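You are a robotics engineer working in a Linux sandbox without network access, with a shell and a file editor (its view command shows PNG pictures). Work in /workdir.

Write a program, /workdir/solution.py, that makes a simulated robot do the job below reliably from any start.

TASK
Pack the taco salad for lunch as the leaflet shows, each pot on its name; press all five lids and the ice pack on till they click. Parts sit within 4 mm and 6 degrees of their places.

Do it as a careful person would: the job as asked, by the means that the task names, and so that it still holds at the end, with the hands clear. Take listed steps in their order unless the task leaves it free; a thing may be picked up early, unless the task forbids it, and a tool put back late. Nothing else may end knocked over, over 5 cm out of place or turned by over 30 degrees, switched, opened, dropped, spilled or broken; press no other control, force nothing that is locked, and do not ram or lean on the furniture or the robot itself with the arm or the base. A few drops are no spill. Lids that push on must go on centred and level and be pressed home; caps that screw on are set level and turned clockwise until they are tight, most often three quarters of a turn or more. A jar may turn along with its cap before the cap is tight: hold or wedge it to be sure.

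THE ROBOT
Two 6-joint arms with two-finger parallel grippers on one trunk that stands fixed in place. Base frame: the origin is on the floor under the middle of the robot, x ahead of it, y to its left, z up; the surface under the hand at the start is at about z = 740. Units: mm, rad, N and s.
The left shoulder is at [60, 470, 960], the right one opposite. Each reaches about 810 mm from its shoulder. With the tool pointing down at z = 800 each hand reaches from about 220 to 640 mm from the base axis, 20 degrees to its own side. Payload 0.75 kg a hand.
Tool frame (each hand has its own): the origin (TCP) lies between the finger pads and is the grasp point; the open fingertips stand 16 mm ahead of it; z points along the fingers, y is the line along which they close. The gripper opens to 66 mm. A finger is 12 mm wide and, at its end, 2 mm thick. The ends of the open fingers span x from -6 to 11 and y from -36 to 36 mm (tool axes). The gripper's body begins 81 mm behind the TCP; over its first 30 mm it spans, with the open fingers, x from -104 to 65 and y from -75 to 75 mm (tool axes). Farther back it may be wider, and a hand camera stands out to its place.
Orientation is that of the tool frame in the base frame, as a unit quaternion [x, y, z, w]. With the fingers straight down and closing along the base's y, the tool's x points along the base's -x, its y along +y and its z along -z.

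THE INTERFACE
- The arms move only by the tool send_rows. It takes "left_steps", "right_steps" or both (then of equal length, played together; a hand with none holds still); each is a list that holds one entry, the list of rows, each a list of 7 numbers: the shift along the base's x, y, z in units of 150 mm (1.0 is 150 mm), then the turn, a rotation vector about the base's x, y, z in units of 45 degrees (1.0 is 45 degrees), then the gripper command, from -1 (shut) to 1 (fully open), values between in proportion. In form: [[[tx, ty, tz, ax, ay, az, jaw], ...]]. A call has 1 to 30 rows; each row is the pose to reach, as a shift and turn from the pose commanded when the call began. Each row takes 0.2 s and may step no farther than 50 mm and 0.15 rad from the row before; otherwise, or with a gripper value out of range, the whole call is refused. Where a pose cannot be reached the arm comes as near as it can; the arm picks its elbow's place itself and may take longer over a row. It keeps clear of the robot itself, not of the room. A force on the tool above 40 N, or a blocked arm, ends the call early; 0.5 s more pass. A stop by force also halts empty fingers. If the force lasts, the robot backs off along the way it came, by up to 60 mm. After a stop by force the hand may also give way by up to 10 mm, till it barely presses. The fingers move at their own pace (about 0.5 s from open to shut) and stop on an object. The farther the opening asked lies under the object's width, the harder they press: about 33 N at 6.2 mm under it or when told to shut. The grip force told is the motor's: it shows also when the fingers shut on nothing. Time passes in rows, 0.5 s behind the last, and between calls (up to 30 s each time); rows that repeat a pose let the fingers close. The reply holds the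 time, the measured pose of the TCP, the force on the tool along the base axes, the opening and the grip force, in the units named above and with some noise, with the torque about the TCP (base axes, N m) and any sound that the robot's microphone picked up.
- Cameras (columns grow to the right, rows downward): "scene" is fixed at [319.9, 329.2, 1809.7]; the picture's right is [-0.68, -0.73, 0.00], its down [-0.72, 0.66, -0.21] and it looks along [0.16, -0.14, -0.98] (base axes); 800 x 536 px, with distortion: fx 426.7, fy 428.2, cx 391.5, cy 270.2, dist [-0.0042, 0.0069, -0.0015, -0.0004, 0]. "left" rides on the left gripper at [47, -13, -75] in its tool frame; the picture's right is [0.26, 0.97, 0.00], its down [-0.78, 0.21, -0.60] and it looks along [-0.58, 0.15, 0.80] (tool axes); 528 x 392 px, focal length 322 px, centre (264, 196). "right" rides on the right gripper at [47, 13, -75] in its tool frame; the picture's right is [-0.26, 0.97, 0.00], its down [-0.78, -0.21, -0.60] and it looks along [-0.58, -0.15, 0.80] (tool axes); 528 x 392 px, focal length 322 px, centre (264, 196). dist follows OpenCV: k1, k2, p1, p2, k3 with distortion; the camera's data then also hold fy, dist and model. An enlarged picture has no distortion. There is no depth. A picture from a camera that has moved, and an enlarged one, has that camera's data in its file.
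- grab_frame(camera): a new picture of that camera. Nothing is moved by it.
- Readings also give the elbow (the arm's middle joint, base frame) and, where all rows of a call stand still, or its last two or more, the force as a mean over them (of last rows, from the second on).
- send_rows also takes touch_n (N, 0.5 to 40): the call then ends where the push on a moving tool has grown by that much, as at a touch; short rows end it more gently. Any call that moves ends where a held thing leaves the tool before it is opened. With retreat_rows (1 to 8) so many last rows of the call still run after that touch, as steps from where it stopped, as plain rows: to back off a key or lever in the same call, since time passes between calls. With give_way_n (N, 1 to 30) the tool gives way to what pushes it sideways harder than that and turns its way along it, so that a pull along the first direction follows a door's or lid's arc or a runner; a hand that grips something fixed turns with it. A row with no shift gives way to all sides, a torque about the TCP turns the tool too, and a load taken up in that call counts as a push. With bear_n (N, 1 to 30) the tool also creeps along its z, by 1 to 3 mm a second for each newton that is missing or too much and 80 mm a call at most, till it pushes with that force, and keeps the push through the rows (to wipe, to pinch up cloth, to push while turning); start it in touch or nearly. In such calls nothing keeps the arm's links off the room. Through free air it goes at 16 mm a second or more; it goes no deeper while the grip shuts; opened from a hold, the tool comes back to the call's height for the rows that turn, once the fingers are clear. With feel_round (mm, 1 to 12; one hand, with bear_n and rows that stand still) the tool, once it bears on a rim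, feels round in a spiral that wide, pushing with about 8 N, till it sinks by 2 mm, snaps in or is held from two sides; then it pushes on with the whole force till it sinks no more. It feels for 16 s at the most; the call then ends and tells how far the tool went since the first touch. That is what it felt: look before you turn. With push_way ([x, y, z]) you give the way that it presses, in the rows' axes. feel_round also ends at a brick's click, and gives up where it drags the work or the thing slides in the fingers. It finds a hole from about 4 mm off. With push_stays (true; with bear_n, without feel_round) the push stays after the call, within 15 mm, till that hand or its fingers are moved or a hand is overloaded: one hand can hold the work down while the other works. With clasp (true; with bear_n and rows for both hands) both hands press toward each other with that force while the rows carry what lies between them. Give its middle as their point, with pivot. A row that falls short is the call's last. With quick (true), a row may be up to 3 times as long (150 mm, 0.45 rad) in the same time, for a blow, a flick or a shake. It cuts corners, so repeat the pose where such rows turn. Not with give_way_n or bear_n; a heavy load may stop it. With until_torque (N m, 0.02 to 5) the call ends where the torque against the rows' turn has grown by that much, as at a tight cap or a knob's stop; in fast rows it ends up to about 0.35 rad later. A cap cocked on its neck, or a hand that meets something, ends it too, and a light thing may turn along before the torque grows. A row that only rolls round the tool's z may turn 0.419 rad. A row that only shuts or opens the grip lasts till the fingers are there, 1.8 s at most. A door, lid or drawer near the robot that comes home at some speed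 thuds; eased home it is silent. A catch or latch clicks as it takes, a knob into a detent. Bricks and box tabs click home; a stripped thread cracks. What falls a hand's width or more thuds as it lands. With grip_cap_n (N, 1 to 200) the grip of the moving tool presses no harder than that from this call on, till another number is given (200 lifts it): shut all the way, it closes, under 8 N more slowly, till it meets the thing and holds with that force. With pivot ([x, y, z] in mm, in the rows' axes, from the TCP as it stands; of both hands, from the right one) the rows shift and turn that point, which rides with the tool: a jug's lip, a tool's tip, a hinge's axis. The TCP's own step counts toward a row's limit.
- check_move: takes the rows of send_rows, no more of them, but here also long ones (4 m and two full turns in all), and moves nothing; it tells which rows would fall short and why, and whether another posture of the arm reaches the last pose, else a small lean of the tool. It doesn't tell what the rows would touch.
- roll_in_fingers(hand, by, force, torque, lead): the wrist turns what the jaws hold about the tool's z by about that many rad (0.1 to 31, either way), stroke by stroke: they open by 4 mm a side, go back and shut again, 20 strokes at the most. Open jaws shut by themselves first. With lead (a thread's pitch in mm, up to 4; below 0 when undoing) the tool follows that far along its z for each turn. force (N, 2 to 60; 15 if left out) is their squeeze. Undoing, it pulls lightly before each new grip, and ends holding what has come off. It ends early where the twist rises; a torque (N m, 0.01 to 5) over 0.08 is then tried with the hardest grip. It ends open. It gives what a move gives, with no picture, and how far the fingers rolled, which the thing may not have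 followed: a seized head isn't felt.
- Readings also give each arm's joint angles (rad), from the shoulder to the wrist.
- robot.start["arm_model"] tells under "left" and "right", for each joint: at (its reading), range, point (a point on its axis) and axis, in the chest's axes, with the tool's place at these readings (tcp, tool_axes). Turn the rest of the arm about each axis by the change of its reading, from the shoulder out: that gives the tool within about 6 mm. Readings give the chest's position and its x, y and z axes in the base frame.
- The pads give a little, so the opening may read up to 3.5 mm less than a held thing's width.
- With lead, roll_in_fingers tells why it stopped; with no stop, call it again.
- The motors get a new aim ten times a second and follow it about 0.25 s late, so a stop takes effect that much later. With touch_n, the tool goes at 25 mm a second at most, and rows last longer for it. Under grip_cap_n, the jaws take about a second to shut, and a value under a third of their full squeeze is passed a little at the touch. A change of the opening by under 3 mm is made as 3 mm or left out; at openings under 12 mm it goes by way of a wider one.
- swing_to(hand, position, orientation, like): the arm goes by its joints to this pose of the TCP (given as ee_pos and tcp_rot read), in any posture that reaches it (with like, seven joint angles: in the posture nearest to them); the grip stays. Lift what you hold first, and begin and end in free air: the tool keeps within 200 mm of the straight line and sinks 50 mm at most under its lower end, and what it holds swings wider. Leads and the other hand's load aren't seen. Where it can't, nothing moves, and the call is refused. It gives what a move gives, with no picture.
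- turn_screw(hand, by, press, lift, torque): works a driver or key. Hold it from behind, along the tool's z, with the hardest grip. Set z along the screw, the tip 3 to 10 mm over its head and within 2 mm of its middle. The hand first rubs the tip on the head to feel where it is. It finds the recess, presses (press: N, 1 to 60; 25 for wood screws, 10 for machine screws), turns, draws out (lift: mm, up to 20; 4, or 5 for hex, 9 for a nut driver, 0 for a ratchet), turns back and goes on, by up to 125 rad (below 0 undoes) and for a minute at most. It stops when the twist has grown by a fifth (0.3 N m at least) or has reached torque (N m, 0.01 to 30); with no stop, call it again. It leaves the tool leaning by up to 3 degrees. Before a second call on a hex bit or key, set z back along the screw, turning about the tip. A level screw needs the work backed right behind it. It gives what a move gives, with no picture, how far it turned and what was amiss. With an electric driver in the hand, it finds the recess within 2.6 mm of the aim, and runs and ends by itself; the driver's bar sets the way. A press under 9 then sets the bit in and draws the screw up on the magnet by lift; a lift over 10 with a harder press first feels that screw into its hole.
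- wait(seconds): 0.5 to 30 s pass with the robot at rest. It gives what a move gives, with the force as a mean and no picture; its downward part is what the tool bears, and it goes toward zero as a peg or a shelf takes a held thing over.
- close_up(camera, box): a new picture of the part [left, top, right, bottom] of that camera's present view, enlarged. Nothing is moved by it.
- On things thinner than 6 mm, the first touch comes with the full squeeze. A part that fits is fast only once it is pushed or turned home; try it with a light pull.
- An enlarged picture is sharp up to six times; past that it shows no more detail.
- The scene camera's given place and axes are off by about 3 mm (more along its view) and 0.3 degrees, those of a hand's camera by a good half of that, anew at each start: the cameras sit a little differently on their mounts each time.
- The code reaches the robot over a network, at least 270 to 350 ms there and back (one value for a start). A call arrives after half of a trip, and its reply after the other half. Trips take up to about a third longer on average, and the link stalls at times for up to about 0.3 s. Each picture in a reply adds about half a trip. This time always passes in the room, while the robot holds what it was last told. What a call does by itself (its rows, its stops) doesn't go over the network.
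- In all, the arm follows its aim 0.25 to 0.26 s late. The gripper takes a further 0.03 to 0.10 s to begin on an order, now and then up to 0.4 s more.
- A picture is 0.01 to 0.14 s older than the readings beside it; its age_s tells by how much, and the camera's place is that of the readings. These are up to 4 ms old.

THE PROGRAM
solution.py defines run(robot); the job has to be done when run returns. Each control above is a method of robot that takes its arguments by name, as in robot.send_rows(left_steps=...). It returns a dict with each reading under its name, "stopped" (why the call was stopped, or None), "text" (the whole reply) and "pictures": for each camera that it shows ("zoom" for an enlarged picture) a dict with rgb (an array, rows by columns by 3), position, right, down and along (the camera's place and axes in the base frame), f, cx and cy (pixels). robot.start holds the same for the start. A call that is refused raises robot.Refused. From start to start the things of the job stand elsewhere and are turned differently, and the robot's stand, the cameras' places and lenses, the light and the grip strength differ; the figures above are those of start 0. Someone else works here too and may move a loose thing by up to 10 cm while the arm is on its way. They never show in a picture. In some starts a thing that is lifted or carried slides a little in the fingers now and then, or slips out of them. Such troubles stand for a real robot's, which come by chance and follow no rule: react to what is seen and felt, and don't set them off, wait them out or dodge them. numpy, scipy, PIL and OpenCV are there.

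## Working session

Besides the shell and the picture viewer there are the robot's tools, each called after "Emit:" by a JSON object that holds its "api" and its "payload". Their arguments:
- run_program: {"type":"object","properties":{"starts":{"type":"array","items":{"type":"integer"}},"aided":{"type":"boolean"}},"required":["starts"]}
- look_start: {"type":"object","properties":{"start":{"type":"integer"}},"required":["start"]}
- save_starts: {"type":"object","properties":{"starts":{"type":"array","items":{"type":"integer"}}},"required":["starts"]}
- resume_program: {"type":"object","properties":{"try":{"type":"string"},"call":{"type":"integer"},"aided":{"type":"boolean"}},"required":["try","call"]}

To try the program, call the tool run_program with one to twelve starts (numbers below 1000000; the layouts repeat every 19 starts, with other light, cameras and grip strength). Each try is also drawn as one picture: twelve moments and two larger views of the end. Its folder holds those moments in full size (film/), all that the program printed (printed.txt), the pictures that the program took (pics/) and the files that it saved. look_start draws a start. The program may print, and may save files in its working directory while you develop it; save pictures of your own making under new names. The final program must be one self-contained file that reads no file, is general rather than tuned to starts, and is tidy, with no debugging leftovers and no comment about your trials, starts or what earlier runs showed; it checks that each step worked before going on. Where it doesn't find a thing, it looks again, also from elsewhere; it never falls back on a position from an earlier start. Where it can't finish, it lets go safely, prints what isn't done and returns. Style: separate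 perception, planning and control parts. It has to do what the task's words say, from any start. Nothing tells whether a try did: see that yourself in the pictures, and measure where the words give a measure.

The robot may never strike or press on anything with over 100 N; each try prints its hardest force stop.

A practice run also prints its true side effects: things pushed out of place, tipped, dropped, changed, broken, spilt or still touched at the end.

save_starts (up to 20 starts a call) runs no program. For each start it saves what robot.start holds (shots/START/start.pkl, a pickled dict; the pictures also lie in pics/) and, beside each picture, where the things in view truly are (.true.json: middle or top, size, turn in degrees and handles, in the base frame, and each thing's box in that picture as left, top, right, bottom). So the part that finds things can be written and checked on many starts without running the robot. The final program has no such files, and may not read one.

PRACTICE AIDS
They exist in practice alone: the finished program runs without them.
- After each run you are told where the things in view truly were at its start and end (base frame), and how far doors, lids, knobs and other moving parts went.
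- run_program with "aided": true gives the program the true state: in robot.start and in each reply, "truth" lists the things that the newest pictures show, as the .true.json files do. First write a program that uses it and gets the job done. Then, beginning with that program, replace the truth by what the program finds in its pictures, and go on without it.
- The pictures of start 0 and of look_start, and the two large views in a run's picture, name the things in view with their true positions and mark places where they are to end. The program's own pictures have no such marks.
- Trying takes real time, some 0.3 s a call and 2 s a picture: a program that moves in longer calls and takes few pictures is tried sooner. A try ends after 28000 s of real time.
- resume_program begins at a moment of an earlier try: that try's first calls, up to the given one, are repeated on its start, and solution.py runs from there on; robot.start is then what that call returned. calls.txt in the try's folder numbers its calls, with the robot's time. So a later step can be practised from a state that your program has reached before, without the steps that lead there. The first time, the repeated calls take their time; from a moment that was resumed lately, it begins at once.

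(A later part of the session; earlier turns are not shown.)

```bash
cd /workdir && cat src/50_control.py src/60_planning.py
```

```text
# =====================================================================================================
# Control: kinematics, the error of the readings, and motion that allows for the joints' friction
# =====================================================================================================

JOINTS = [0, 1, 3, 4, 5, 6]         # the entries of the joint readings that move
FULL_OPENING = 66.0
JOINT_PLAY = np.array([3.3, 14, 8.5, 2, 6.5, 3]) / 1000     # how far a joint trails its command, rad
JOINT_STIFFNESS = np.array([250, 350, 300, 80, 120, 40]) * 1000.0   # N mm / rad
ENCODER_STEP = 0.0015
JOINT_MARGIN = np.array([0.12, 0.035, 0.12, 0.12, 0.12, 0.2])
LEAST_BEND = 0.38                   # of the elbow
LEAST_WRIST_BEND = 0.12
STAND_FRONT, STAND_TOP = 180.0, 865.0       # of the robot's own stand, which the hand has to keep off
OPEN_HAND = hand_points(FULL_OPENING)


class Chain:
    """Forward and inverse kinematics of an arm, from the robot's own model of it."""

    def __init__(self, model, chest):
        self.home = np.array(model['at'])[JOINTS]
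        self.limits = np.array(model['range'])[JOINTS]
        self.points = carry(chest, model['point'])[JOINTS]
        self.axes = unit(np.array(model['axis'])[JOINTS] @ chest[:3, :3].T)
        self.tool = chest @ pose_of(model['tcp'], orthonormal(np.transpose(model['tool_axes'])))
        self.shoulder = self.points[1]

    def links(self, joints):
        link = np.eye(4)
        for point, axis, angle in zip(self.points, self.axes, joints - self.home):
            rotation = turn(axis * angle)
            link = link @ pose_of(point - rotation @ point, rotation)
            yield link

    def forward(self, joints):
        return list(self.links(joints))[-1] @ self.tool

    def jacobian(self, joints):
        links = list(self.links(joints))
        tip = (links[-1] @ self.tool)[:3, 3]
        axes = np.array([link[:3, :3] @ axis for link, axis in zip(links, self.axes)])
        points = np.array([carry(link, point) for link, point in zip(links, self.points)])
        return np.c_[np.cross(axes, tip - points), axes].T

    def solve(self, pose):
        """The elbow-up joint angles of a pose, or None if it is beyond the arm's length."""
        axes = self.axes
        upper, fore = self.points[2] - self.shoulder, self.points[4] - self.points[2]
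        motion = pose @ inverse(self.tool)
        wrist = carry(motion, self.points[4]) - self.shoulder
        cosine = (wrist @ wrist - upper @ upper - fore @ fore) / (2 * np.linalg.norm(upper) * np.linalg.norm(fore))
        if abs(cosine) >= 1:
            return None
        change = np.zeros(6)
        change[0] = angle_about(axes[0], upper + fore, wrist)
        change[2] = np.arccos(cosine) - angle_between(upper, fore)
        waist, elbow = turn(axes[0] * change[0]), turn(axes[2] * change[2])
        change[1] = angle_about(axes[1], upper + elbow @ fore, waist.T @ wrist)
        rest = (waist @ turn(axes[1] * change[1]) @ elbow).T @ motion[:3, :3]
        forearm, hand = axes[3] * np.sign(axes[3] @ fore), axes[5] * np.sign(axes[5] @ self.tool[:3, 2])
        change[4] = angle_between(forearm, rest @ hand) - angle_between(forearm, hand)
        pitch = turn(axes[4] * change[4])
        change[3] = angle_about(axes[3], pitch @ hand, rest @ hand)
        change[5] = turn_vector((turn(axes[3] * change[3]) @ pitch).T @ rest) @ axes[5]
        return wrapped(self.home + change)

    def comfortable(self, joints):
        """Whether these angles keep clear of the joints' ends and of the singular postures."""
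        return bool(joints is not None and np.all(joints > self.limits[:, 0] + JOINT_MARGIN)
                    and np.all(joints < self.limits[:, 1] - JOINT_MARGIN)
                    and joints[2] > LEAST_BEND and joints[4] > LEAST_WRIST_BEND and abs(joints[3]) < 1.45)


class ReadingError:
    """How the hand truly stands against its readings, learnt from pictures by a Kalman filter.

    The parameters: a shift in the base frame, a shift in the tool frame, offsets of the six joints, and
    further offsets of the joints that only turn the hand.
    """

    def __init__(self, chain):
        self.chain = chain
        self.values = np.zeros(18)
        self.spread = np.diag(np.square(np.r_[4, 4, 4, 2, 2, 2, np.full(6, 0.6 * DEG),
                                              np.array([0.3, 0.5, 0.5, 4, 4, 5]) * DEG]))

    def step(self, joints, values=None):
        """The pose step from the read pose of the hand to the true one."""
        values = self.values if values is None else values
        read = self.chain.forward(joints)
        position = self.chain.forward(joints + values[6:12])[:3, 3] + values[:3] + read[:3, :3] @ values[3:6]
        return step_between(read, pose_of(position, self.chain.forward(joints + values[6:12] + values[12:])[:3, :3]))

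    def effect(self, joints, point):
        """How each parameter moves something that rides with the hand at this point."""
        base = self.step(joints)
        slopes = np.transpose([(self.step(joints, self.values + 1e-4 * axis) - base) / 1e-4 for axis in np.eye(18)])
        lever = point - self.chain.forward(joints)[:3, 3]
        slopes[:3] += np.cross(slopes[3:].T, lever).T
        return slopes

    def spread_at(self, joints, point):
        slopes = self.effect(joints, point)
        return slopes @ self.spread @ slopes.T + spread_of(0.5, 0.4, 0.15, 0.15)

    def learn(self, joints, fit, truth, truth_spread):
        """Update from a part that was seen at fit.pose and is known to stand at the truth."""
        slopes = self.effect(joints, fit.pose[:3, 3])
        noise = np.linalg.inv(fit.information + np.linalg.inv(spread_of(50, 50, 30, 30)))
        noise = 2 * noise + truth_spread + spread_of(0.5, 0.4, 0.15, 0.15)
        gain = self.spread @ slopes.T @ np.linalg.inv(slopes @ self.spread @ slopes.T + noise)
        self.values = self.values + gain @ step_between(fit.pose, truth)
        self.spread = self.spread - gain @ slopes @ self.spread
        self.spread = (self.spread + self.spread.T) / 2


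class Friction:
    """Each joint comes to rest at command + bias - play * direction; both are tracked as the arm moves."""

    def __init__(self):
        self.state = np.c_[[0, 0.015, 0, 0, 0, 0], JOINT_PLAY]
        self.spread = np.array([np.diag([0.01 ** 2, (0.3 * play + 0.001) ** 2]) for play in JOINT_PLAY])

    def lead(self, directions):
        """How far the command has to be ahead of the joints for them to move in these directions."""
        return self.state[:, 1] * directions - self.state[:, 0]

    def learn(self, lags, directions, slid, travel):
        for joint, (lag, direction) in enumerate(zip(lags, directions)):
            self.spread[joint] += np.diag([0.0004 ** 2 + (0.015 * travel) ** 2, 0.0001 ** 2])
            bias, play = self.state[joint]
            if not slid[joint]:
                if abs(lag - bias) <= play:
                    continue
                direction = np.sign(bias - lag)
            slope = np.array([1.0, -direction])
            gain = self.spread[joint] @ slope / (slope @ self.spread[joint] @ slope + 0.0015 ** 2)
            self.state[joint] += gain * (lag - slope @ self.state[joint])
            self.state[joint, 1] = np.clip(self.state[joint, 1], 0.1 * JOINT_PLAY[joint], 3 * JOINT_PLAY[joint])
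            self.spread[joint] -= np.outer(gain, slope @ self.spread[joint])


class Arm:
    """One arm. All poses given to it or asked of it are true poses of the hand, as far as they are known."""

    def __init__(self, robot, side):
        self.robot, self.side = robot, side
        start = robot.start
        self.chain = Chain(start['arm_model'][side], pose_of(start['chest position'], np.transpose(start['chest axes'])))
        self.error = ReadingError(self.chain)
        self.friction = Friction()
        self.mount = HAND_CAMERA[side]
        self.jaw = FULL_OPENING
        self.load = self.held = None        # the part in the hand, and its pose in the hand's frame
        self.clicks = 0
        self.parked = False
        self.take(start)
        self.command = self.reading

    def take(self, reply):
        def value(name):
            return reply[f'{self.side}_{name}']

        self.reading = pose_of(value('ee_pos'), Rotation.from_quat(value('tcp_rot')).as_matrix())
        solved = self.chain.solve(self.reading)
        read = np.array(value('joint angles'))[JOINTS]
        self.joints = solved if solved is not None and np.abs(solved - read).max() < 0.02 else read
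        self.opening = value('gripper_width')
        self.force = np.array(reply.get(f'{self.side}_mean force', value('force')))
        self.clicks += any(sound in reply['text'] for sound in ('snap', 'click'))

    @property
    def pose(self):
        return nudged(self.reading, self.error.step(self.joints))

    def joints_for(self, pose, rounds=3):
        """The joint readings at which the hand truly has this pose, or None."""
        joints = self.chain.solve(pose)
        if joints is None:
            joints = self.chain.solve(pose_of(0.85 * pose[:3, 3] + 0.15 * self.chain.shoulder, pose[:3, :3]))
        for _ in range(rounds):
            if joints is not None:
                joints = self.chain.solve(nudged(pose, -self.error.step(joints)))
        return joints

    def strain(self, pose):
        """How awkward the pose is for this arm; infinite if it is out of reach."""
        joints = self.joints_for(pose, 1)
        if not self.chain.comfortable(joints):
            return np.inf
        if pose[0, 3] < STAND_FRONT + 150:
            points = carry(self.chain.forward(joints), OPEN_HAND)
            if np.any((points[:, 0] < STAND_FRONT) & (points[:, 2] < STAND_TOP)):
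                return np.inf
        return (max(0.8 - joints[2], 0) / 0.25) ** 2 + (max(0.5 - joints[4], 0) / 0.2) ** 2 + (joints[5] / 2.5) ** 2

    def within_reach(self, pose):
        """The pose, drawn toward the shoulder or pushed away from it as little as it takes to reach it."""
        inward = unit((self.chain.shoulder - pose[:3, 3]) * [1, 1, 0])
        for shift in sorted(np.arange(-120, 160, 4), key=abs):
            shifted = pose_of(pose[:3, 3] + shift * inward, pose[:3, :3])
            if self.strain(shifted) < np.inf:
                return shifted
        raise Trouble(f'the {self.side} arm cannot take that pose')

    def photograph(self):
        """A picture from the hand camera, with the fingers masked."""
        picture = Picture(self.robot.grab_frame(camera=self.side)['pictures'][self.side], self.pose @ self.mount)
        picture.blocked = picture.mask_of([carry(self.pose, hull) for hull in finger_hulls(self.opening)], 1.0)
        return picture

    def play(self, commands, **options):
        """Send these commanded poses as rows, splitting steps that are too long for one."""
        poses, last = [], self.command
        for pose in commands:
            step = step_between(last, pose)
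            count = int(max(np.linalg.norm(step[:3]) / 48, np.linalg.norm(step[3:]) / 0.145)) + 1
            poses += [nudged(last, step * (k + 1) / count) for k in range(count)]
            last = pose
        jaw = float(np.clip(2 * self.jaw / FULL_OPENING - 1, -1, 1))
        self.parked = False
        for batch in np.array_split(poses, len(poses) // 25 + 1):
            steps = [step_between(self.command, pose) / np.repeat([150, 45 * DEG], 3) for pose in batch]
            reply = self.robot.send_rows(**{f'{self.side}_steps': [[[*map(float, step), jaw] for step in steps]]}, **options)
            self.take(reply)
            self.command = batch[-1]
            if reply['stopped'] or 'out of reach' in reply['text']:
                self.command = self.chain.forward(self.joints + self.friction.lead(0))
                self.friction.spread[:, 0, 0] += 0.02 ** 2
                raise Trouble(f'the {self.side} arm stopped: {reply["stopped"] or "out of reach"}')

    def follow(self, path, free=True):
        """Move the joints along this path, leading each by its friction, and leave them at rest.
        A move through free air also teaches the friction."""
        start = anchor = self.joints
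        commands, directions = [], np.zeros(6)
        for joints in path:
            moving = np.abs(joints - anchor) > 0.5 * ENCODER_STEP
            directions = np.where(moving, np.sign(joints - anchor), directions)
            anchor = np.where(moving, joints, anchor)
            commands.append(joints + self.friction.lead(directions))
        resting = path[-1] + self.friction.lead(0.3 * directions)
        self.play([self.chain.forward(joints) for joints in commands + [commands[-1]] * 2 + [resting] * 2])
        if free:
            slid = (directions != 0) & (np.abs(self.joints - start) > 1.5 * ENCODER_STEP)
            self.friction.learn(self.joints - commands[-1], directions, slid, np.abs(path[-1] - start)[:3].max())

    def path_to(self, poses):
        path = [self.joints_for(pose) for pose in poses]
        if any(joints is None or np.any(np.clip(joints, *self.chain.limits.T) != joints) or joints[2] < 0.25 for joints in path):
            raise Trouble(f'the {self.side} arm cannot reach that far')
        return path

    def line(self, goal, pace=15.0, free=True):
        """Move straight to the goal, by about `pace` mm a row."""
        start = self.pose
        step = step_between(start, goal)
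        count = int(max(np.linalg.norm(step[:3]), 200 * np.linalg.norm(step[3:])) / pace) + 1
        self.follow(self.path_to([nudged(start, step * (k + 1) / count) for k in range(count)]), free)

    def travel(self, goal):
        """Swing round the shoulder to the goal, no lower than the straight way there."""
        start, first, last = self.pose, self.joints, self.path_to([goal])[0]
        length = max(np.linalg.norm(goal[:3, 3] - start[:3, 3]) / 28, np.abs(last - first).max() / 0.1)
        path = []
        for share in (1 - np.cos(np.linspace(0, np.pi, int(1.3 * length) + 3)[1:-1])) / 2:
            joints = first + share * (last - first)
            height = nudged(self.chain.forward(joints), self.error.step(joints))[2, 3]
            sag = start[2, 3] + share * (goal[2, 3] - start[2, 3]) - height
            lifted = self.chain.solve(raised(self.chain.forward(joints), max(sag, 0)))
            path.append(lifted if self.chain.comfortable(lifted) and np.abs(lifted - joints).max() < 0.3 else joints)
        self.follow(path + [last])

    def settle(self, goal, tolerance=0.8, point=FINGER_END, tries=4):
        """Go to the goal and correct till this point of the hand is within the tolerance (mm) sideways."""
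        for _ in range(tries):
            miss = carry(goal, point) - carry(self.pose, point)
            turned = np.linalg.norm(step_between(self.pose, goal)[3:])
            if np.linalg.norm(miss * [1, 1, 0.5]) < tolerance and turned < tolerance * 0.8 * DEG:
                break
            self.line(goal, pace=10)

    def lower(self, goal, stride=6.0):
        """Go down to the goal in short moves till something stops the hand; return the height left."""
        while True:
            left = max(self.pose[2, 3] - goal[2, 3] - stride, 0)
            self.line(raised(goal, left), pace=4, free=False)
            short = self.pose[2, 3] - goal[2, 3]
            if left == 0 or short - left > 0.5 * stride:
                return short

    def push(self, over, force):
        """Press straight down with this force, while the hand keeps its place over that pose."""
        joints = self.path_to([raised(over, self.pose[2, 3] - over[2, 3])])[0]
        jacobian = self.chain.jacobian(joints)
        sinking = np.linalg.solve(jacobian, np.r_[-Z, 0, 0, 0])
        torques = jacobian.T @ np.r_[-force * Z, np.cross(over[:3, :3] @ FINGER_END, -force * Z)]
        lead = self.friction.lead(np.clip(sinking / 0.0005, -1, 1))
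        self.play([self.chain.forward(joints + lead + torques / JOINT_STIFFNESS)] * 4)

    def set_jaw(self, opening, squeeze=200):
        if opening != self.jaw:
            self.jaw = opening
            self.play([self.command] * 4, grip_cap_n=squeeze)

    def park_pose(self):
        return pose_of(self.chain.shoulder + [215, 30 * np.sign(self.chain.shoulder[1]), 70], hand_rotation(0, 0))

    def park(self):
        """Swing out to the arm's own side, clear of the table. This also makes the command known again."""
        pose, like = self.park_pose(), np.zeros(7)
        like[JOINTS] = self.chain.solve(pose)
        self.take(self.robot.swing_to(hand=self.side, position=pose[:3, 3].tolist(), like=like.tolist(),
                                      orientation=Rotation.from_matrix(pose[:3, :3]).as_quat().tolist()))
        self.command, self.parked = pose, True
        self.friction.spread[:, 0, 0] += 0.005 ** 2


# =====================================================================================================
# Planning: how to hold each part, which arm carries it, and where there is room
# =====================================================================================================

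LEANS = np.arange(-18, 43, 6) * DEG
EASY_REACH = 575.0          # from the shoulder to the wrist
HAND_LENGTH = 200.0         # from the wrist to the TCP
RELAY_COST = 6.0


def lean_cost(lean):
    return (lean / (22 * DEG)) ** 2 + (lean / (28 * DEG)) ** 6 + 2 * (lean < 0)


@dataclass
class Handle:
    """A place where the fingers can take a part, in the part's frame."""
    point: tuple            # the fingers' middle line passes through it
    low: float              # the height of the fingertips
    width: float
    opening: float          # of the fingers as they come and go
    squeeze: float
    headings: tuple = (0.0,)
    most_lean: float = 37 * DEG
    cost: float = 0.0

    def grips(self):
        for lean, heading in itertools.product(LEANS[LEANS <= self.most_lean], self.headings):
            rotation = hand_rotation(heading, lean)
            tip = self.point + rotation[:, 2] * (self.point[2] - self.low - 5 * abs(np.sin(lean))) / np.cos(lean)
            yield Grip(self, pose_of(tip - rotation @ FINGER_END, rotation), self.cost + lean_cost(lean))


@dataclass
class Grip:
    handle: Handle
    hand: np.ndarray        # the hand's pose in the part's frame
    cost: float

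    def turned(self, yaw):
        return replace(self, hand=flat_pose([0, 0, 0], yaw) @ self.hand)


SIDEWAYS = (np.pi / 2, -np.pi / 2)
HANDLES = {
    Holder: [Handle((0, 0, 26), 4.5, 11.4, 28, 200, most_lean=19 * DEG),
             Handle((-22, 0, 26), 20.5, 6, 22, 200, SIDEWAYS, cost=1)],
    Pot: [Handle((0, 0, 34), 26, 46, 58, 14)],
    PotLid: [Handle((0, 0, 7), 2, 53.3, 64, 20)],
    Fork: [Handle((-8, 0, 7), 1.5, 11, 24, 20, (0, np.pi))],
    IcePack: [Handle((0, 0, 15), 9, 46, 60, 200)],
    TubLid: [Handle((0, 0, 17), 12.5, 53.3, 66, 200),
             Handle((-35, 0, 17), 12.5, 53.3, 66, 200, cost=2)]
    + [Handle((-57, y, 17), 12.5, 3, 24, 200, SIDEWAYS, 43 * DEG, cost=4 + abs(y) / 5) for y in (0, -12, 12)],
    Tub: [Handle((x, -79, 82), 72, 2, 24, 200, (0, np.pi), cost=abs(x) / 40) for x in (-60, -30, 0, 30, 60)]
    + [Handle((-99, y, 82), 72, 2, 24, 200, SIDEWAYS, cost=abs(y) / 40) for y in (-45, 0, 45)],
}


@dataclass
class Carry:
    """An arm takes a part with a grip and sets it down, turned by so much from the pose asked for."""
    arm: Arm
    grip: Grip
    turn: float
    cost: float


def clearance(hand, opening, obstacles):
    points = carry(hand, hand_points(opening))
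    near = [part for part in obstacles if apart(part.pose, hand) < 150 + np.hypot(*part.shape.half)]
    return min([points[:, 2].min() - TABLE] + [part.distance(points).min() for part in near])


def pose_cost(arm, hand, opening, obstacles):
    """How awkward and how cramped it is for the hand to come down to this pose."""
    if np.linalg.norm(hand[:3, 3] - HAND_LENGTH * hand[:3, 2] - arm.chain.shoulder) > 630:
        return np.inf
    strain = arm.strain(raised(hand, 45))
    if strain == np.inf or arm.strain(hand) == np.inf:
        return np.inf
    room = clearance(hand, opening, obstacles)
    return strain + max(6 - room, 0) ** 2 / 12 + 5 * max(-room, 0) if room > -3 else np.inf


def easiest_turn(arm, pose, grip, turns, obstacles):
    return min((pose_cost(arm, pose @ grip.turned(yaw).hand, grip.handle.opening, obstacles), yaw) for yaw in turns)


class CarryPlanner:
    """Plans carries of one part among these obstacles."""

    def __init__(self, shape, obstacles):
        self.shape, self.obstacles = shape, obstacles
        self.grips = sorted((grip for handle in HANDLES[type(shape)] for grip in handle.grips()), key=lambda grip: grip.cost)
        self.known = {}

    def end(self, arm, pose, grip):
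        key = arm.side, pose.tobytes(), id(grip)
            self.known[key] = easiest_turn(arm, pose, grip, self.shape.turns, self.obstacles)

    def plan(self, arms, source, target, limit=np.inf):
        """The easiest way for one of these arms to take the part from the source to the target, or None."""
        best = None
        for grip, arm in itertools.product(self.grips, arms):
            if grip.cost >= limit:
                break
            taking, first = self.end(arm, source, grip)
            if grip.cost + taking < limit:
                setting, second = self.end(arm, target, grip)
                if grip.cost + taking + setting < limit:
                    limit = grip.cost + taking + setting
                    best = Carry(arm, grip.turned(first), second - first, limit)
        return best

    def plan_relay(self, arms, source, target, bounds, limit):
        """A stop on the way, from which the part can be taken with a better grip or by the other arm.
        Returns the first carry and the stop, or None."""
        round_part = len(self.shape.turns) > 2
        giver = min(arms, key=lambda arm: np.linalg.norm(arm.chain.shoulder - source[:3, 3]))
        options = []
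        for yaw in [0.0] if round_part else np.arange(0, 2 * np.pi / len(self.shape.turns), 15 * DEG):
            places = resting_places(self.shape, yaw, self.obstacles, bounds)
            for taker in arms:
                costs = (reach_cost(giver, places) + reach_cost(taker, places, None if round_part else yaw)
                         + reach_cost(taker, target[:2, 3]) + np.linalg.norm(places - target[:3, 3], axis=1) / 400)
                options += [(costs[k], taker, flat_pose(places[k], yaw)) for k in np.argsort(costs)[:40:5]]
        best, tried = None, 0
        for _, taker, stop in sorted(options, key=lambda option: option[0]):
            second = self.plan([taker], stop, target, limit)
            first = second and self.plan([giver], source, stop, limit - second.cost)
            if first:
                best, limit = (first, stop), first.cost + second.cost
            tried += best is not None
            if tried > (5 if round_part else 25):
                break
        return best


def plan_poke(arms, point, obstacles):
    """The arm, and the hand's pose, to touch this point from above with the shut fingertips."""
    options = []
    for grip in Handle(Z, 0, 0, 0, 0).grips():
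        for arm in arms:
            cost, yaw = easiest_turn(arm, pose_of(point), grip, Pot.turns, obstacles)
            options.append((cost + grip.cost, arm, pose_of(point) @ grip.turned(yaw).hand))
    cost, arm, hand = min(options, key=lambda option: option[0])
    if cost == np.inf:
        raise Trouble('no hand can get at the place to press')
    return arm, hand


def footprint_room(shape, places, yaw, obstacles):
    """For each place, the least gap between the part's outline and these things, seen from above."""
    edge = carry(flat_pose([0, 0, 0], yaw), np.vstack([shape.contour(0, spacing=12)[0], shape.contour(0, min(shape.half) / 2, 25)[0]]))
    room = np.full(len(places), np.inf)
    for other in obstacles:
        local = carry(inverse(levelled(other.pose)), np.c_[places, np.zeros(len(places))][:, None] + edge) * [1, 1, 0]
        room = np.minimum(room, box_distance(local, other.shape.half, other.shape.corner, 1e3).min(1))
    return room


def known_table(parts):
    """The corners of the stretch of table that the things themselves show to be there."""
    points = np.vstack([carry(part.pose, part.shape.contour(0)[0]) for part in parts])[:, :2]
    return points.min(0), points.max(0)


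def places_on_table(shape, yaw, bounds, spacing):
    extent = np.abs(turn(Z * yaw)[:2, :2]) @ shape.half
    return np.array(list(itertools.product(*(np.arange(low, high, spacing) for low, high in zip(bounds[0] + extent, bounds[1] - extent)))))


def reach_cost(arm, places, heading=None):
    """A quick guess at the cost of the lean that it takes to reach these places: along this line, or any."""
    ways = places[..., :2] - arm.chain.shoulder[:2]
    distance = np.linalg.norm(ways, axis=-1)
    along = distance if heading is None else np.abs(ways @ [np.cos(heading), np.sin(heading)])
    spare = EASY_REACH ** 2 - distance ** 2 + along ** 2
    shift = along - np.sign(spare) * np.sqrt(np.abs(spare))
    return lean_cost(np.clip(shift, 0, None) / HAND_LENGTH * 1.05) + (np.maximum(distance - 500, 0) / 100) ** 2


def plan_tub_place(arms, tub, obstacles, bounds):
    """Where to draw the tub so that the left arm, and if it can be the right one too, works in it at ease."""
    def awkwardness(places, yaw):
        wells = places[:, None] + Holder.wells @ turn(Z * yaw)[:2, :2].T
        left, right = (np.c_[reach_cost(arm, wells), np.tile(reach_cost(arm, places, yaw), (3, 1)).T] for arm in arms)
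        return left[:, :5].sum(1) + np.minimum(right, left + RELAY_COST + 3).sum(1)

    here, heading = tub.pose[:2, 3], yaw_of(tub.pose)
    margin = min(14, footprint_room(tub.shape, here[None], heading, obstacles)[0] - 0.5)
    best, least = None, awkwardness(here[None], heading)[0] - 3
    for swivel in np.arange(-48, 49, 12) * DEG:
        places = places_on_table(tub.shape, heading + swivel, bounds, 12)
        places = places[np.linalg.norm(places - here, axis=1) < 260]
        room = footprint_room(tub.shape, places, heading + swivel, obstacles)
        for share in np.linspace(0.1, 0.9, 7):
            way = footprint_room(tub.shape, here + share * (places - here), heading + share * swivel, obstacles)
            room = np.where(way < margin, -1, room)
        costs = (awkwardness(places, heading + swivel) + np.linalg.norm(places - here, axis=1) / 200 + abs(swivel) * 3
                 + (np.maximum(30 - room, 0) / 15) ** 2 + np.where(room < 14, np.inf, 0))
        if len(costs) and costs.min() < least:
            best, least = flat_pose([*places[np.argmin(costs)], tub.pose[2, 3]], heading + swivel), costs.min()
    return best


def resting_places(shape, yaw, obstacles, bounds):
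    """Free places, with their height, where the part would lie flat on the table or on a board."""
    boards = [other for other in obstacles if isinstance(other.shape, Board)]
    places = places_on_table(shape, yaw, bounds, max(shape.half[0] / 7, 7))
    found = [np.c_[places, np.full(len(places), TABLE)][footprint_room(shape, places, yaw, boards) > 5]]
    edge = carry(flat_pose([0, 0, 0], yaw), shape.contour(0, spacing=8)[0])
    extents = edge @ outline(1, 1, 1, 0, spacing=0.5)[1].T
    for board in boards:
        grid = itertools.product(*(np.arange(-half, half, max(shape.half[0] / 7, 7)) for half in board.shape.half), [0])
        places = carry(flat_pose([*board.pose[:2, 3], TABLE], yaw_of(board.pose)), list(grid))
        borne = board.distance(places[:, None] + edge) < -3
        steady = np.where(borne[..., None], extents, -np.inf).max(1).min(1) > 0.7 * min(shape.half)
        found.append(places[steady & (borne.all(1) | isinstance(shape, TubLid))] + Z * Board.height)
    places = np.vstack(found)
    return places[footprint_room(shape, places[:, :2], yaw, [other for other in obstacles if other not in boards]) > 12]
```

```bash
cd /workdir && cat src/70_job.py dev.py build.sh r pr.sh exp1.py exp2.py
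```

```text
# =====================================================================================================
# The job
# =====================================================================================================

PRESS_FORCES = (8, 13, 17, 21, 25, 28, 31)


@dataclass
class Seat:
    """Where a part belongs on its base."""
    part: Part
    base: Part
    offset: tuple           # in the base's frame
    entry: float            # how far above its seat the part first meets the base
    landmark: Part          # what is measured to find the seat
    snaps: bool = False
    hidden: bool = False    # whether the part in the hand hides the landmark

    @property
    def pose(self):
        return self.base.pose @ pose_of(self.offset)


class Job:
    def __init__(self, robot):
        self.robot = robot
        self.arms = [Arm(robot, side) for side in ('left', 'right')]
        self.tub, self.holder = Part('tub', Tub()), Part('holder', Holder())
        self.pots = {name: Part(f'{name} pot', Pot()) for name in ('mince', 'beans', 'tomato', 'cheese')}
        self.lids = [Part('pot lid', PotLid()) for _ in self.pots]
        self.fork, self.tub_lid, self.ice = Part('fork', Fork()), Part('tub lid', TubLid()), Part('ice pack', IcePack())
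        self.boards = [Part('grey board', Board((145.0, 85.0))), Part('wooden board', Board((110.0, 80.0)))]
        self.bounds = None

    @property
    def parts(self):
        """All that lies on the table at a known place."""
        parts = [self.tub, self.holder, *self.pots.values(), *self.lids, self.fork, self.tub_lid, self.ice, *self.boards]
        return [part for part in parts if part.local is not None and all(part is not arm.load for arm in self.arms)]

    def others(self, part):
        return [other for other in self.parts if not other.rides_on(part)]

    # ---- getting about

    def headroom(self, arm, hand):
        """How far the hand, with its load, is above the height at which it may travel."""
        tops = [part.pose[2, 3] + part.shape.height for part in self.parts]
        points = [carry(hand, hand_points(arm.opening))] + ([] if arm.load is None else arm.load.shape.hulls(hand @ arm.held))
        return np.vstack(points)[:, 2].min() - max(tops + [TABLE + Tub.height]) - 25

    def aloft(self, arm, hand):
        return arm.within_reach(raised(hand, max(-self.headroom(arm, hand), 0)))

    def rise(self, arm):
        height = -self.headroom(arm, arm.pose)
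        if height > 8:
            if height > 45:
                arm.line(arm.within_reach(raised(arm.pose, 40)), free=False)
            arm.line(self.aloft(arm, arm.pose), pace=20)

    def withdraw(self, arm):
        if not arm.parked:
            self.rise(arm)
            arm.travel(arm.park_pose())
            arm.park()

    def fly(self, arm, goal):
        """Go up, over and down to the goal, with the other arm out of the way."""
        for other in self.arms:
            if other is not arm:
                self.withdraw(other)
        self.rise(arm)
        over = self.aloft(arm, goal)
        arm.travel(over)
        if np.linalg.norm(over[:3, 3] - goal[:3, 3]) > 3:
            arm.line(goal)

    def vantage(self, arm, hand, back=25.0, distance=60.0):
        """A pose from which the camera sees what the hand will meet at this one."""
        pose = hand @ pose_of([back, 0, -distance])
        pose = pose @ pose_of([0, 0, -max(-self.headroom(arm, pose), 0) / -hand[2, 2]])
        return arm.within_reach(pose)

    # ---- looking

    def survey(self):
        raise NotImplementedError

    def calibrate(self, arm, part):
        """Look at a large flat part from several sides to learn how the camera and the hand truly stand."""
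        bearing = np.arctan2(*(part.pose[:3, 3] - arm.chain.shoulder)[1::-1])
        mounted, views = False, 0
        for swivel in np.array([0, 55, -55, 25, -25]) * DEG:
            hand = pose_of(part.pose[:3, 3], hand_rotation(bearing + swivel, 0)) @ pose_of([70, 0, -160])
            self.fly(arm, arm.within_reach(self.aloft(arm, raised(hand, 10))))
            mounted = mounted or calibrate_mount(arm)
            views += calibrate_readings(arm, part)
            if mounted and views >= 3:
                return
        raise Trouble(f'the {arm.side} camera does not see the {part.name}')

    def look(self, arm, part, doubt, loose=False):
        if not measure(arm, arm.photograph(), part, self.parts, doubt, loose):
            raise Trouble(f'the {part.name} is not where it was')

    def look_from_above(self, arm, part, hand, loose=False):
        back = 20 + 0.45 * part.shape.half[0]
        self.fly(arm, self.vantage(arm, hand, back, 2 * back))
        self.look(arm, part, ROUGH, loose)

    # ---- handling

    def grasp(self, arm, part, grip):
        """Look once more from close by, go down and close the fingers on the part."""
        handle, height = grip.handle, 15
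        while clearance(raised(part.pose @ grip.hand, height), FULL_OPENING, self.parts) < 7:
            height += 3
        self.descend(arm, raised(part.pose @ grip.hand, height))
        measure(arm, arm.photograph(), part, self.parts, FAIR, loose=True) or self.look(arm, part, ROUGH, loose=True)
        arm.set_jaw(handle.opening)
        goal = part.pose @ grip.hand
        arm.settle(raised(goal, height - 3), 1.2)
        if arm.lower(goal, 10) > 3.5:
            raise Trouble(f'the fingers came down on something by the {part.name}')
        arm.settle(goal, 1.5, tries=1)
        arm.set_jaw(0, handle.squeeze)
        if not -4.5 < arm.opening - handle.width < 3:
            raise Trouble(f'the fingers missed the {part.name}')

    def descend(self, arm, goal):
        """From a vantage, move across till over the goal and then down to it."""
        above = arm.within_reach(raised(goal, max(-self.headroom(arm, goal) - 12, 0)))
        arm.line(above)
        if np.linalg.norm(above[:3, 3] - goal[:3, 3]) > 1:
            arm.line(goal)

    def lift(self, arm, part):
        arm.load, arm.held = part, inverse(arm.pose) @ part.pose
        part.rest_on(None)
        arm.line(raised(arm.pose, 25), pace=8)
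        self.check_load(arm, arm.photograph())

    def check_load(self, arm, picture):
        if not measure_load(arm, picture):
            raise Trouble(f'the {arm.load.name} is not seen in the hand')

    def release(self, arm, handle, base=None):
        part = arm.load
        if part is not None:
            part.pose = arm.pose @ arm.held
            part.rest_on(base)
        arm.load = arm.held = None
        arm.set_jaw(handle.opening)
        self.rise(arm)
        arm.set_jaw(FULL_OPENING)

    def draw_tub_near(self):
        """Pinch the tub's wall and slide it to where the arms can work in it."""
        tub, arm = self.tub, self.arms[0]
        for _ in range(3):
            place = plan_tub_place(self.arms, tub, self.others(tub), self.bounds)
            plan = place is not None and CarryPlanner(tub.shape, self.others(tub)).plan([arm], tub.pose, place)
            if not plan:
                return
            self.look_from_above(arm, tub, raised(pose_of(tub.pose[:3, 3], (tub.pose @ plan.grip.hand)[:3, :3]), Tub.height))
            self.grasp(arm, tub, plan.grip)
            grip = inverse(tub.pose) @ arm.pose
            arm.line(pose_of(np.r_[place[:2, 3], tub.pose[2, 3]], turn(Z * (yaw_of(place) - yaw_of(tub.pose))) @ tub.pose[:3, :3]) @ grip, pace=8, free=False)
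            tub.pose = place
            self.release(arm, plan.grip.handle)
            self.look_from_above(arm, tub, raised(pose_of(tub.pose[:3, 3], arm.pose[:3, :3]), Tub.height))

    def choose(self, seat):
        """The next carry toward the seat, and the place where it ends if that is only a stop on the way."""
        part = seat.part
        planner = CarryPlanner(part.shape, self.others(part))
        direct = planner.plan(self.arms, part.pose, seat.pose)
        limit = direct.cost - RELAY_COST if direct else np.inf
        relay = limit > 2 and planner.plan_relay(self.arms, part.pose, seat.pose, self.bounds, limit)
        if relay:
            return relay
        if direct is None:
            raise Trouble(f'there is no way to carry the {part.name}')
        return direct, None

    def bring(self, seat):
        """Carry the part to its seat, by way of a stop on the table if need be."""
        part = seat.part
        for _ in range(6):
            plan, stop = self.choose(seat)
            arm, planned = plan.arm, part.pose
            if seat.hidden and stop is None:
                self.look_from_above(arm, seat.landmark, raised(seat.pose @ plan.grip.turned(plan.turn).hand, seat.entry))
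            self.look_from_above(arm, part, part.pose @ plan.grip.hand, loose=True)
            if apart(part.pose, planned) > 12 or angle_between(part.pose[:3, 2], planned[:3, 2]) > 4 * DEG:
                continue
            self.grasp(arm, part, plan.grip)
            self.lift(arm, part)
            if stop is None:
                return self.fit(plan, seat)
            self.set_down(plan, stop)
        raise Trouble(f'the {part.name} does not get any nearer')

    def set_down(self, plan, place):
        arm = plan.arm
        place = place @ flat_pose([0, 0, 0], plan.turn)
        self.fly(arm, raised(place @ inverse(arm.held), 15))
        self.check_load(arm, arm.photograph())
        arm.lower(raised(place @ inverse(arm.held), -3))
        self.release(arm, plan.grip.handle)

    def fit(self, plan, seat):
        """Set the part in the hand into its seat."""
        arm, part = plan.arm, seat.part

        def goal(height):
            return raised(seat.pose @ flat_pose([0, 0, 0], plan.turn) @ inverse(arm.held), height)

        def look(doubt):
            picture = arm.photograph()
            self.check_load(arm, picture)
            return seat.hidden or measure(arm, picture, seat.landmark, self.parts, doubt)

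        self.fly(arm, self.aloft(arm, goal(seat.entry + 10)) if seat.hidden else self.vantage(arm, goal(0), 95))
        if not look(ROUGH):
            raise Trouble(f'the {seat.landmark.name} is not where it was')
        self.descend(arm, goal(seat.entry + 7))
        look(FINE)
        arm.settle(goal(seat.entry + 3), 0.5, arm.held[:3, 3])
        left = arm.lower(goal(-self.deeper)) - self.deeper
        print('LEFT', part.name, round(left, 2))
        arm.photograph()
        if seat.snaps:
            for force in (4, 8):
                arm.push(goal(0), force)
            arm.push(goal(0), 0)
        self.release(arm, plan.grip.handle, seat.base)
        self.look_from_above(arm, part if seat.hidden else seat.landmark, arm.pose)
        picture = arm.photograph()
        measure(arm, picture, part, self.parts, FAIR, loose=True)
        print('SEAT', part.name, fmt(step_between(seat.pose @ flat_pose([0, 0, 0], plan.turn), part.pose)))
        if seat.snaps:
            self.poke(part)

    def poke(self, part):
        top = carry(part.pose, Z * part.shape.height)
        arm, hand = plan_poke(self.arms, top, self.others(part))
        self.look_from_above(arm, part, hand)
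        hand[:3, 3] = carry(part.pose, Z * part.shape.height) - hand[:3, :3] @ FINGER_END
        self.descend(arm, raised(hand, 25))
        arm.set_jaw(0)
        arm.settle(raised(hand, 6), 0.8)
        arm.lower(raised(hand, -3), 4)
        print('PRESSED', self.press(arm, hand))
        self.rise(arm)
        arm.set_jaw(FULL_OPENING)

    def press(self, arm, over):
        clicks = arm.clicks
        for force in PRESS_FORCES:
            arm.push(over, force)
            if arm.clicks > clicks:
                break
        arm.push(over, 1)
        return arm.clicks > clicks

    deeper = 8

    def seats(self):
        tub, holder = self.tub, self.holder
        return [Seat(holder, tub, (0, 0, Tub.ledge), Tub.height - Tub.ledge, tub, hidden=True),
                *(Seat(pot, holder, (*well, Holder.label_z), Holder.ring_top - Holder.label_z, holder)
                  for pot, well in zip(self.pots.values(), Holder.wells)),
                *(Seat(lid, pot, (0, 0, Pot.height - 9), 9, holder, snaps=True) for pot, lid in zip(self.pots.values(), self.lids)),
                Seat(self.fork, holder, (0, 0, Holder.cradle_floor), 16, holder),
                Seat(self.tub_lid, tub, (0, 0, Tub.height - 9), 9, tub, snaps=True, hidden=True),
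                Seat(self.ice, self.tub_lid, (0, 0, TubLid.height), 10, self.tub_lid, snaps=True)]

    def attempt(self, action, *arguments):
        for _ in range(3):
            try:
                return action(*arguments)
            except Trouble as trouble:
                print(trouble)
                if any(arm.load for arm in self.arms):
                    raise
                for arm in self.arms:
                    arm.set_jaw(FULL_OPENING)
                    self.withdraw(arm)
                self.survey()
        raise Trouble('no')

    def run(self):
        for arm in self.arms:
            arm.park()
        self.survey()
        self.bounds = known_table(self.parts)
        self.attempt(self.calibrate, self.arms[1], self.tub_lid)
        self.attempt(self.calibrate, self.arms[0], self.holder)
        self.attempt(self.draw_tub_near)
        self.pack()

    def pack(self):
        for seat in self.seats():
            if seat.part.base is None:
                self.attempt(self.bring, seat)
        for arm in self.arms:
            self.withdraw(arm)


def run(robot):
    Job(robot).run()


# ---------------- development logging (not part of the final program)
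import pickle, time, traceback, sys, os
np.set_printoptions(suppress=True, linewidth=220, precision=2, sign=' ')
def fmt(step): return np.r_[step[:3], step[3:] / DEG]
def pf(p): return f'[{p[0,3]:.1f} {p[1,3]:.1f} {p[2,3]:.1f} yaw {yaw_of(p)/DEG:.1f} tilt {tilt_of(p)/DEG:.1f}]'
class Rec:
    def __init__(s, robot): s.r, s.n, s.log, s.start, s.Refused, s.t, s.truth = robot, 0, [], robot.start, robot.Refused, 0, robot.start.get('truth')
    def __getattr__(s, name):
        def call(**kw):
            r = s.last = getattr(s.r, name)(**kw); s.n += 1; s.t = r.get('time', s.t); s.truth = r.get('truth') or s.truth
            extra = [l for l in r['text'].split('\n') if any(w in l.lower() for w in ('sound', 'heard', 'click', 'thud', 'stopped', 'reach'))]
            if extra: print(f'   #{s.n} TEXT', ' | '.join(extra)[:300])
            return r
        return call
REC = None; FITS = []
_fit = fit_pose
def fit_pose(picture, shape, guess, spread, hulls=(), margin=1.5):
    f = _fit(picture, shape, guess, spread, hulls, margin)
    nm = type(shape).__name__ if not isinstance(shape, Group) else 'G' + type(shape.members[0][0]).__name__ + str(len(shape.members))
    if not hasattr(picture, 'tag'):
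        picture.tag = REC.n; PICS[REC.n] = dict(jpg=cv2.imencode('.png', picture.rgb)[1], pose=picture.pose, f=picture.focal, c=picture.centre, blocked=cv2.imencode('.png', picture.blocked)[1], state=getattr(picture, 'state', None))
    FITS.append((picture.tag, nm, pickle.dumps(to_plain(shape)), guess, spread, list(hulls), f.pose, f.found, f.sought))
    if not QUIET: print(f'   #{picture.tag} fit {nm} {f.found}/{f.sought}', fmt(step_between(guess, f.pose)))
    return f
def to_plain(shape):
    if isinstance(shape, Group): return ('Group', [(to_plain(s), p) for s, p in shape.members], [(to_plain(s), p) for s, p in shape.bystanders])
    return (type(shape).__name__, dict(vars(shape)))
PICS = {}; QUIET = False; MOVES = []
def traced(cls, name, show):
    f = getattr(cls, name)
    def g(self, *a, **k):
        return show(f, self, *a, **k)
    setattr(cls, name, g)
def _line(f, s, goal, pace=15.0, free=True):
    f(s, goal, pace, free); e = step_between(goal, s.pose); MOVES.append((s.side, free, e))
    if not free or pace == 10: print(f'  #{REC.n} {s.side[0]} {"set" if free else "low"} z {s.pose[2,3]:.1f} err', fmt(e), 'F', s.force)
traced(Arm, 'line', _line)
def _push(f, s, over, force):
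    f(s, over, force); print(f'  #{REC.n} {s.side[0]} push {force} off', fmt(step_between(over, s.pose)), 'F', s.force, 'w', s.opening, 'dq', (s.chain.solve(s.command) - s.joints).round(3) * 1000)
traced(Arm, 'push', _push)
def _jaw(f, s, opening, squeeze=200):
    n = REC.n; f(s, opening, squeeze)
    if REC.n > n and opening == 0: print(f'  #{REC.n} {s.side[0]} shut -> {s.opening}')
traced(Arm, 'set_jaw', _jaw)
def _photo(f, s):
    p = f(s); p.state = dict(side=s.side, joints=s.joints, reading=s.reading, mount=s.mount, opening=s.opening, load=s.load and s.load.name); return p
traced(Arm, 'photograph', _photo)
def _choose(f, s, seat):
    t = time.process_time(); plan, stop = f(s, seat); h = seat.part.pose @ plan.grip.hand
    print(f'#{REC.n} t {REC.t:.0f} PLAN {seat.part.name} {pf(seat.part.pose)} {plan.arm.side} cost {plan.cost:.1f} lean {np.arccos(-plan.grip.hand[2,2])/DEG:.0f} pt {plan.grip.handle.point} head {np.arctan2(-h[1,0],-h[0,0])/DEG:.0f} stop {stop is not None and pf(stop)} cpu {time.process_time()-t:.1f}')
    return plan, stop
traced(Job, 'choose', _choose)
_tp = plan_tub_place
def plan_tub_place(arms, tub, obstacles, bounds):
    p = _tp(arms, tub, obstacles, bounds); print(f'#{REC.n} TUB {pf(tub.pose)} ->', p is not None and pf(p)); return p
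_scan = scan_table
def scan_table(robot, scale=0.8):
    v = _scan(robot, scale); pickle.dump(dict(png=cv2.imencode('.png', v.rgb)[1], blocked=cv2.imencode('.png', v.blocked)[1], pose=v.pose, f=v.focal, c=v.centre), open(f'scan{REC.n:04d}.pkl', 'wb')); return v
class _P(pickle.Pickler):
    def persistent_id(s, o): return 'robot' if o is REC else o.__name__ if isinstance(o, type) and globals().get(o.__name__) is o else None
class _U(pickle.Unpickler):
    def persistent_load(s, k): return REC if k == 'robot' else globals()[k]
def _attempt(f, s, *a):
    _P(open(f'ck{REC.n}.pkl', 'wb')).dump(s); print(f'CHECKPOINT {REC.n}'); return f(s, *a)
traced(Job, 'attempt', _attempt)
RESUME = None
def dev_run(robot, body):
    global REC
    REC = Rec(robot); t0 = time.time()
    if RESUME:
        import glob; job = _U(open(glob.glob(f'/workdir/runs/{RESUME[0]}*')[0] + f'/ck{RESUME[1]}.pkl', 'rb')).load(); REC.n = RESUME[1]
        if body is Job.run: body = Job.pack
    else: job = Job(REC)
    try: body(job)
    except Exception: traceback.print_exc(file=sys.stdout)
    print('calls', REC.n, 'sim', REC.t, 'real', round(time.time() - t0))
    for a in job.arms: print(a.side, 'friction', a.friction.state.T * 1000)
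    pickle.dump(dict(pics=PICS, fits=FITS, moves=MOVES), open('log.pkl', 'wb'))
def run(robot): dev_run(robot, Job.run)
def true_things(job):
    job.robot.grab_frame(camera='scene'); T = job.robot.truth; return T['things'] if isinstance(T, dict) else T
def tp(t): return flat_pose([*t['centre'][:2], t['centre'][2] - t['size'][2] / 2], t['yaw'] * DEG)
def truth_survey(job):
    T = true_things(job); get = lambda n: [tp(t) for t in T if t['name'] == n]
    named = [(job.tub, 'salad tub'), (job.holder, 'pot holder'), (job.fork, 'travel fork'), (job.tub_lid, 'tub lid'), (job.ice, 'ice pack')] + [(p, k.replace('beans', 'bean') + ' pot') for k, p in job.pots.items()]
    for p, n in named:
        if p.base is None and get(n): p.pose = get(n)[0]
    for p, q in zip([l for l in job.lids if l.base is None], sorted([q for q in get('pot lid') if q[2, 3] < 765], key=lambda q: -q[1, 3])): p.pose = q
    for p, q in zip(job.boards, sorted(get('prep board'), key=lambda q: q[1, 3])): p.pose = q
#!/bin/bash
# ./build.sh            -> final solution.py ; ./build.sh dev exp.py -> with logging and an experiment
cd /workdir; cat src/*.py > core.py
if [ "$1" = dev ]; then cat core.py dev.py $2 > solution.py; else cp core.py solution.py; fi
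python3 -c "import ast;ast.parse(open('solution.py').read())"
#!/bin/bash
cd /workdir; cat src/*.py > core.py; PYTHONPATH=/workdir:$PYTHONPATH python3 "$@"
#!/bin/bash
# compact view of a run's prints: ./pr.sh RUN [from-pattern]
sed -n "/${2:-.}/,\$p" /workdir/runs/$1*/printed.txt | grep -v " set z" | cut -c1-${3:-170} | awk '/ low z/{buf[n++]=$0; next} {for(i=(n>2?n-2:0);i<n;i++)print buf[i]; n=0; print}'
Job.survey = truth_survey
def run(robot):
    arms=[Arm(robot,s) for s in('left','right')]
    for a in arms: a.park()
    shots=[]
    class R:
        def grab_frame(s,**k): r=robot.grab_frame(**k); s.truth=r.get('truth'); shots.append(r['pictures']['scene']); return r
        def close_up(s,**k): r=robot.close_up(**k); shots.append(r['pictures']['zoom']); return r
    r=R(); _scan(r)
    for s in shots: s['rgb']=cv2.imencode('.png',np.asarray(s['rgb']))[1]
    pickle.dump(dict(shots=shots,truth=r.truth,start={k:v for k,v in robot.start.items() if k!='pictures'}),open('scan.pkl','wb'))
```

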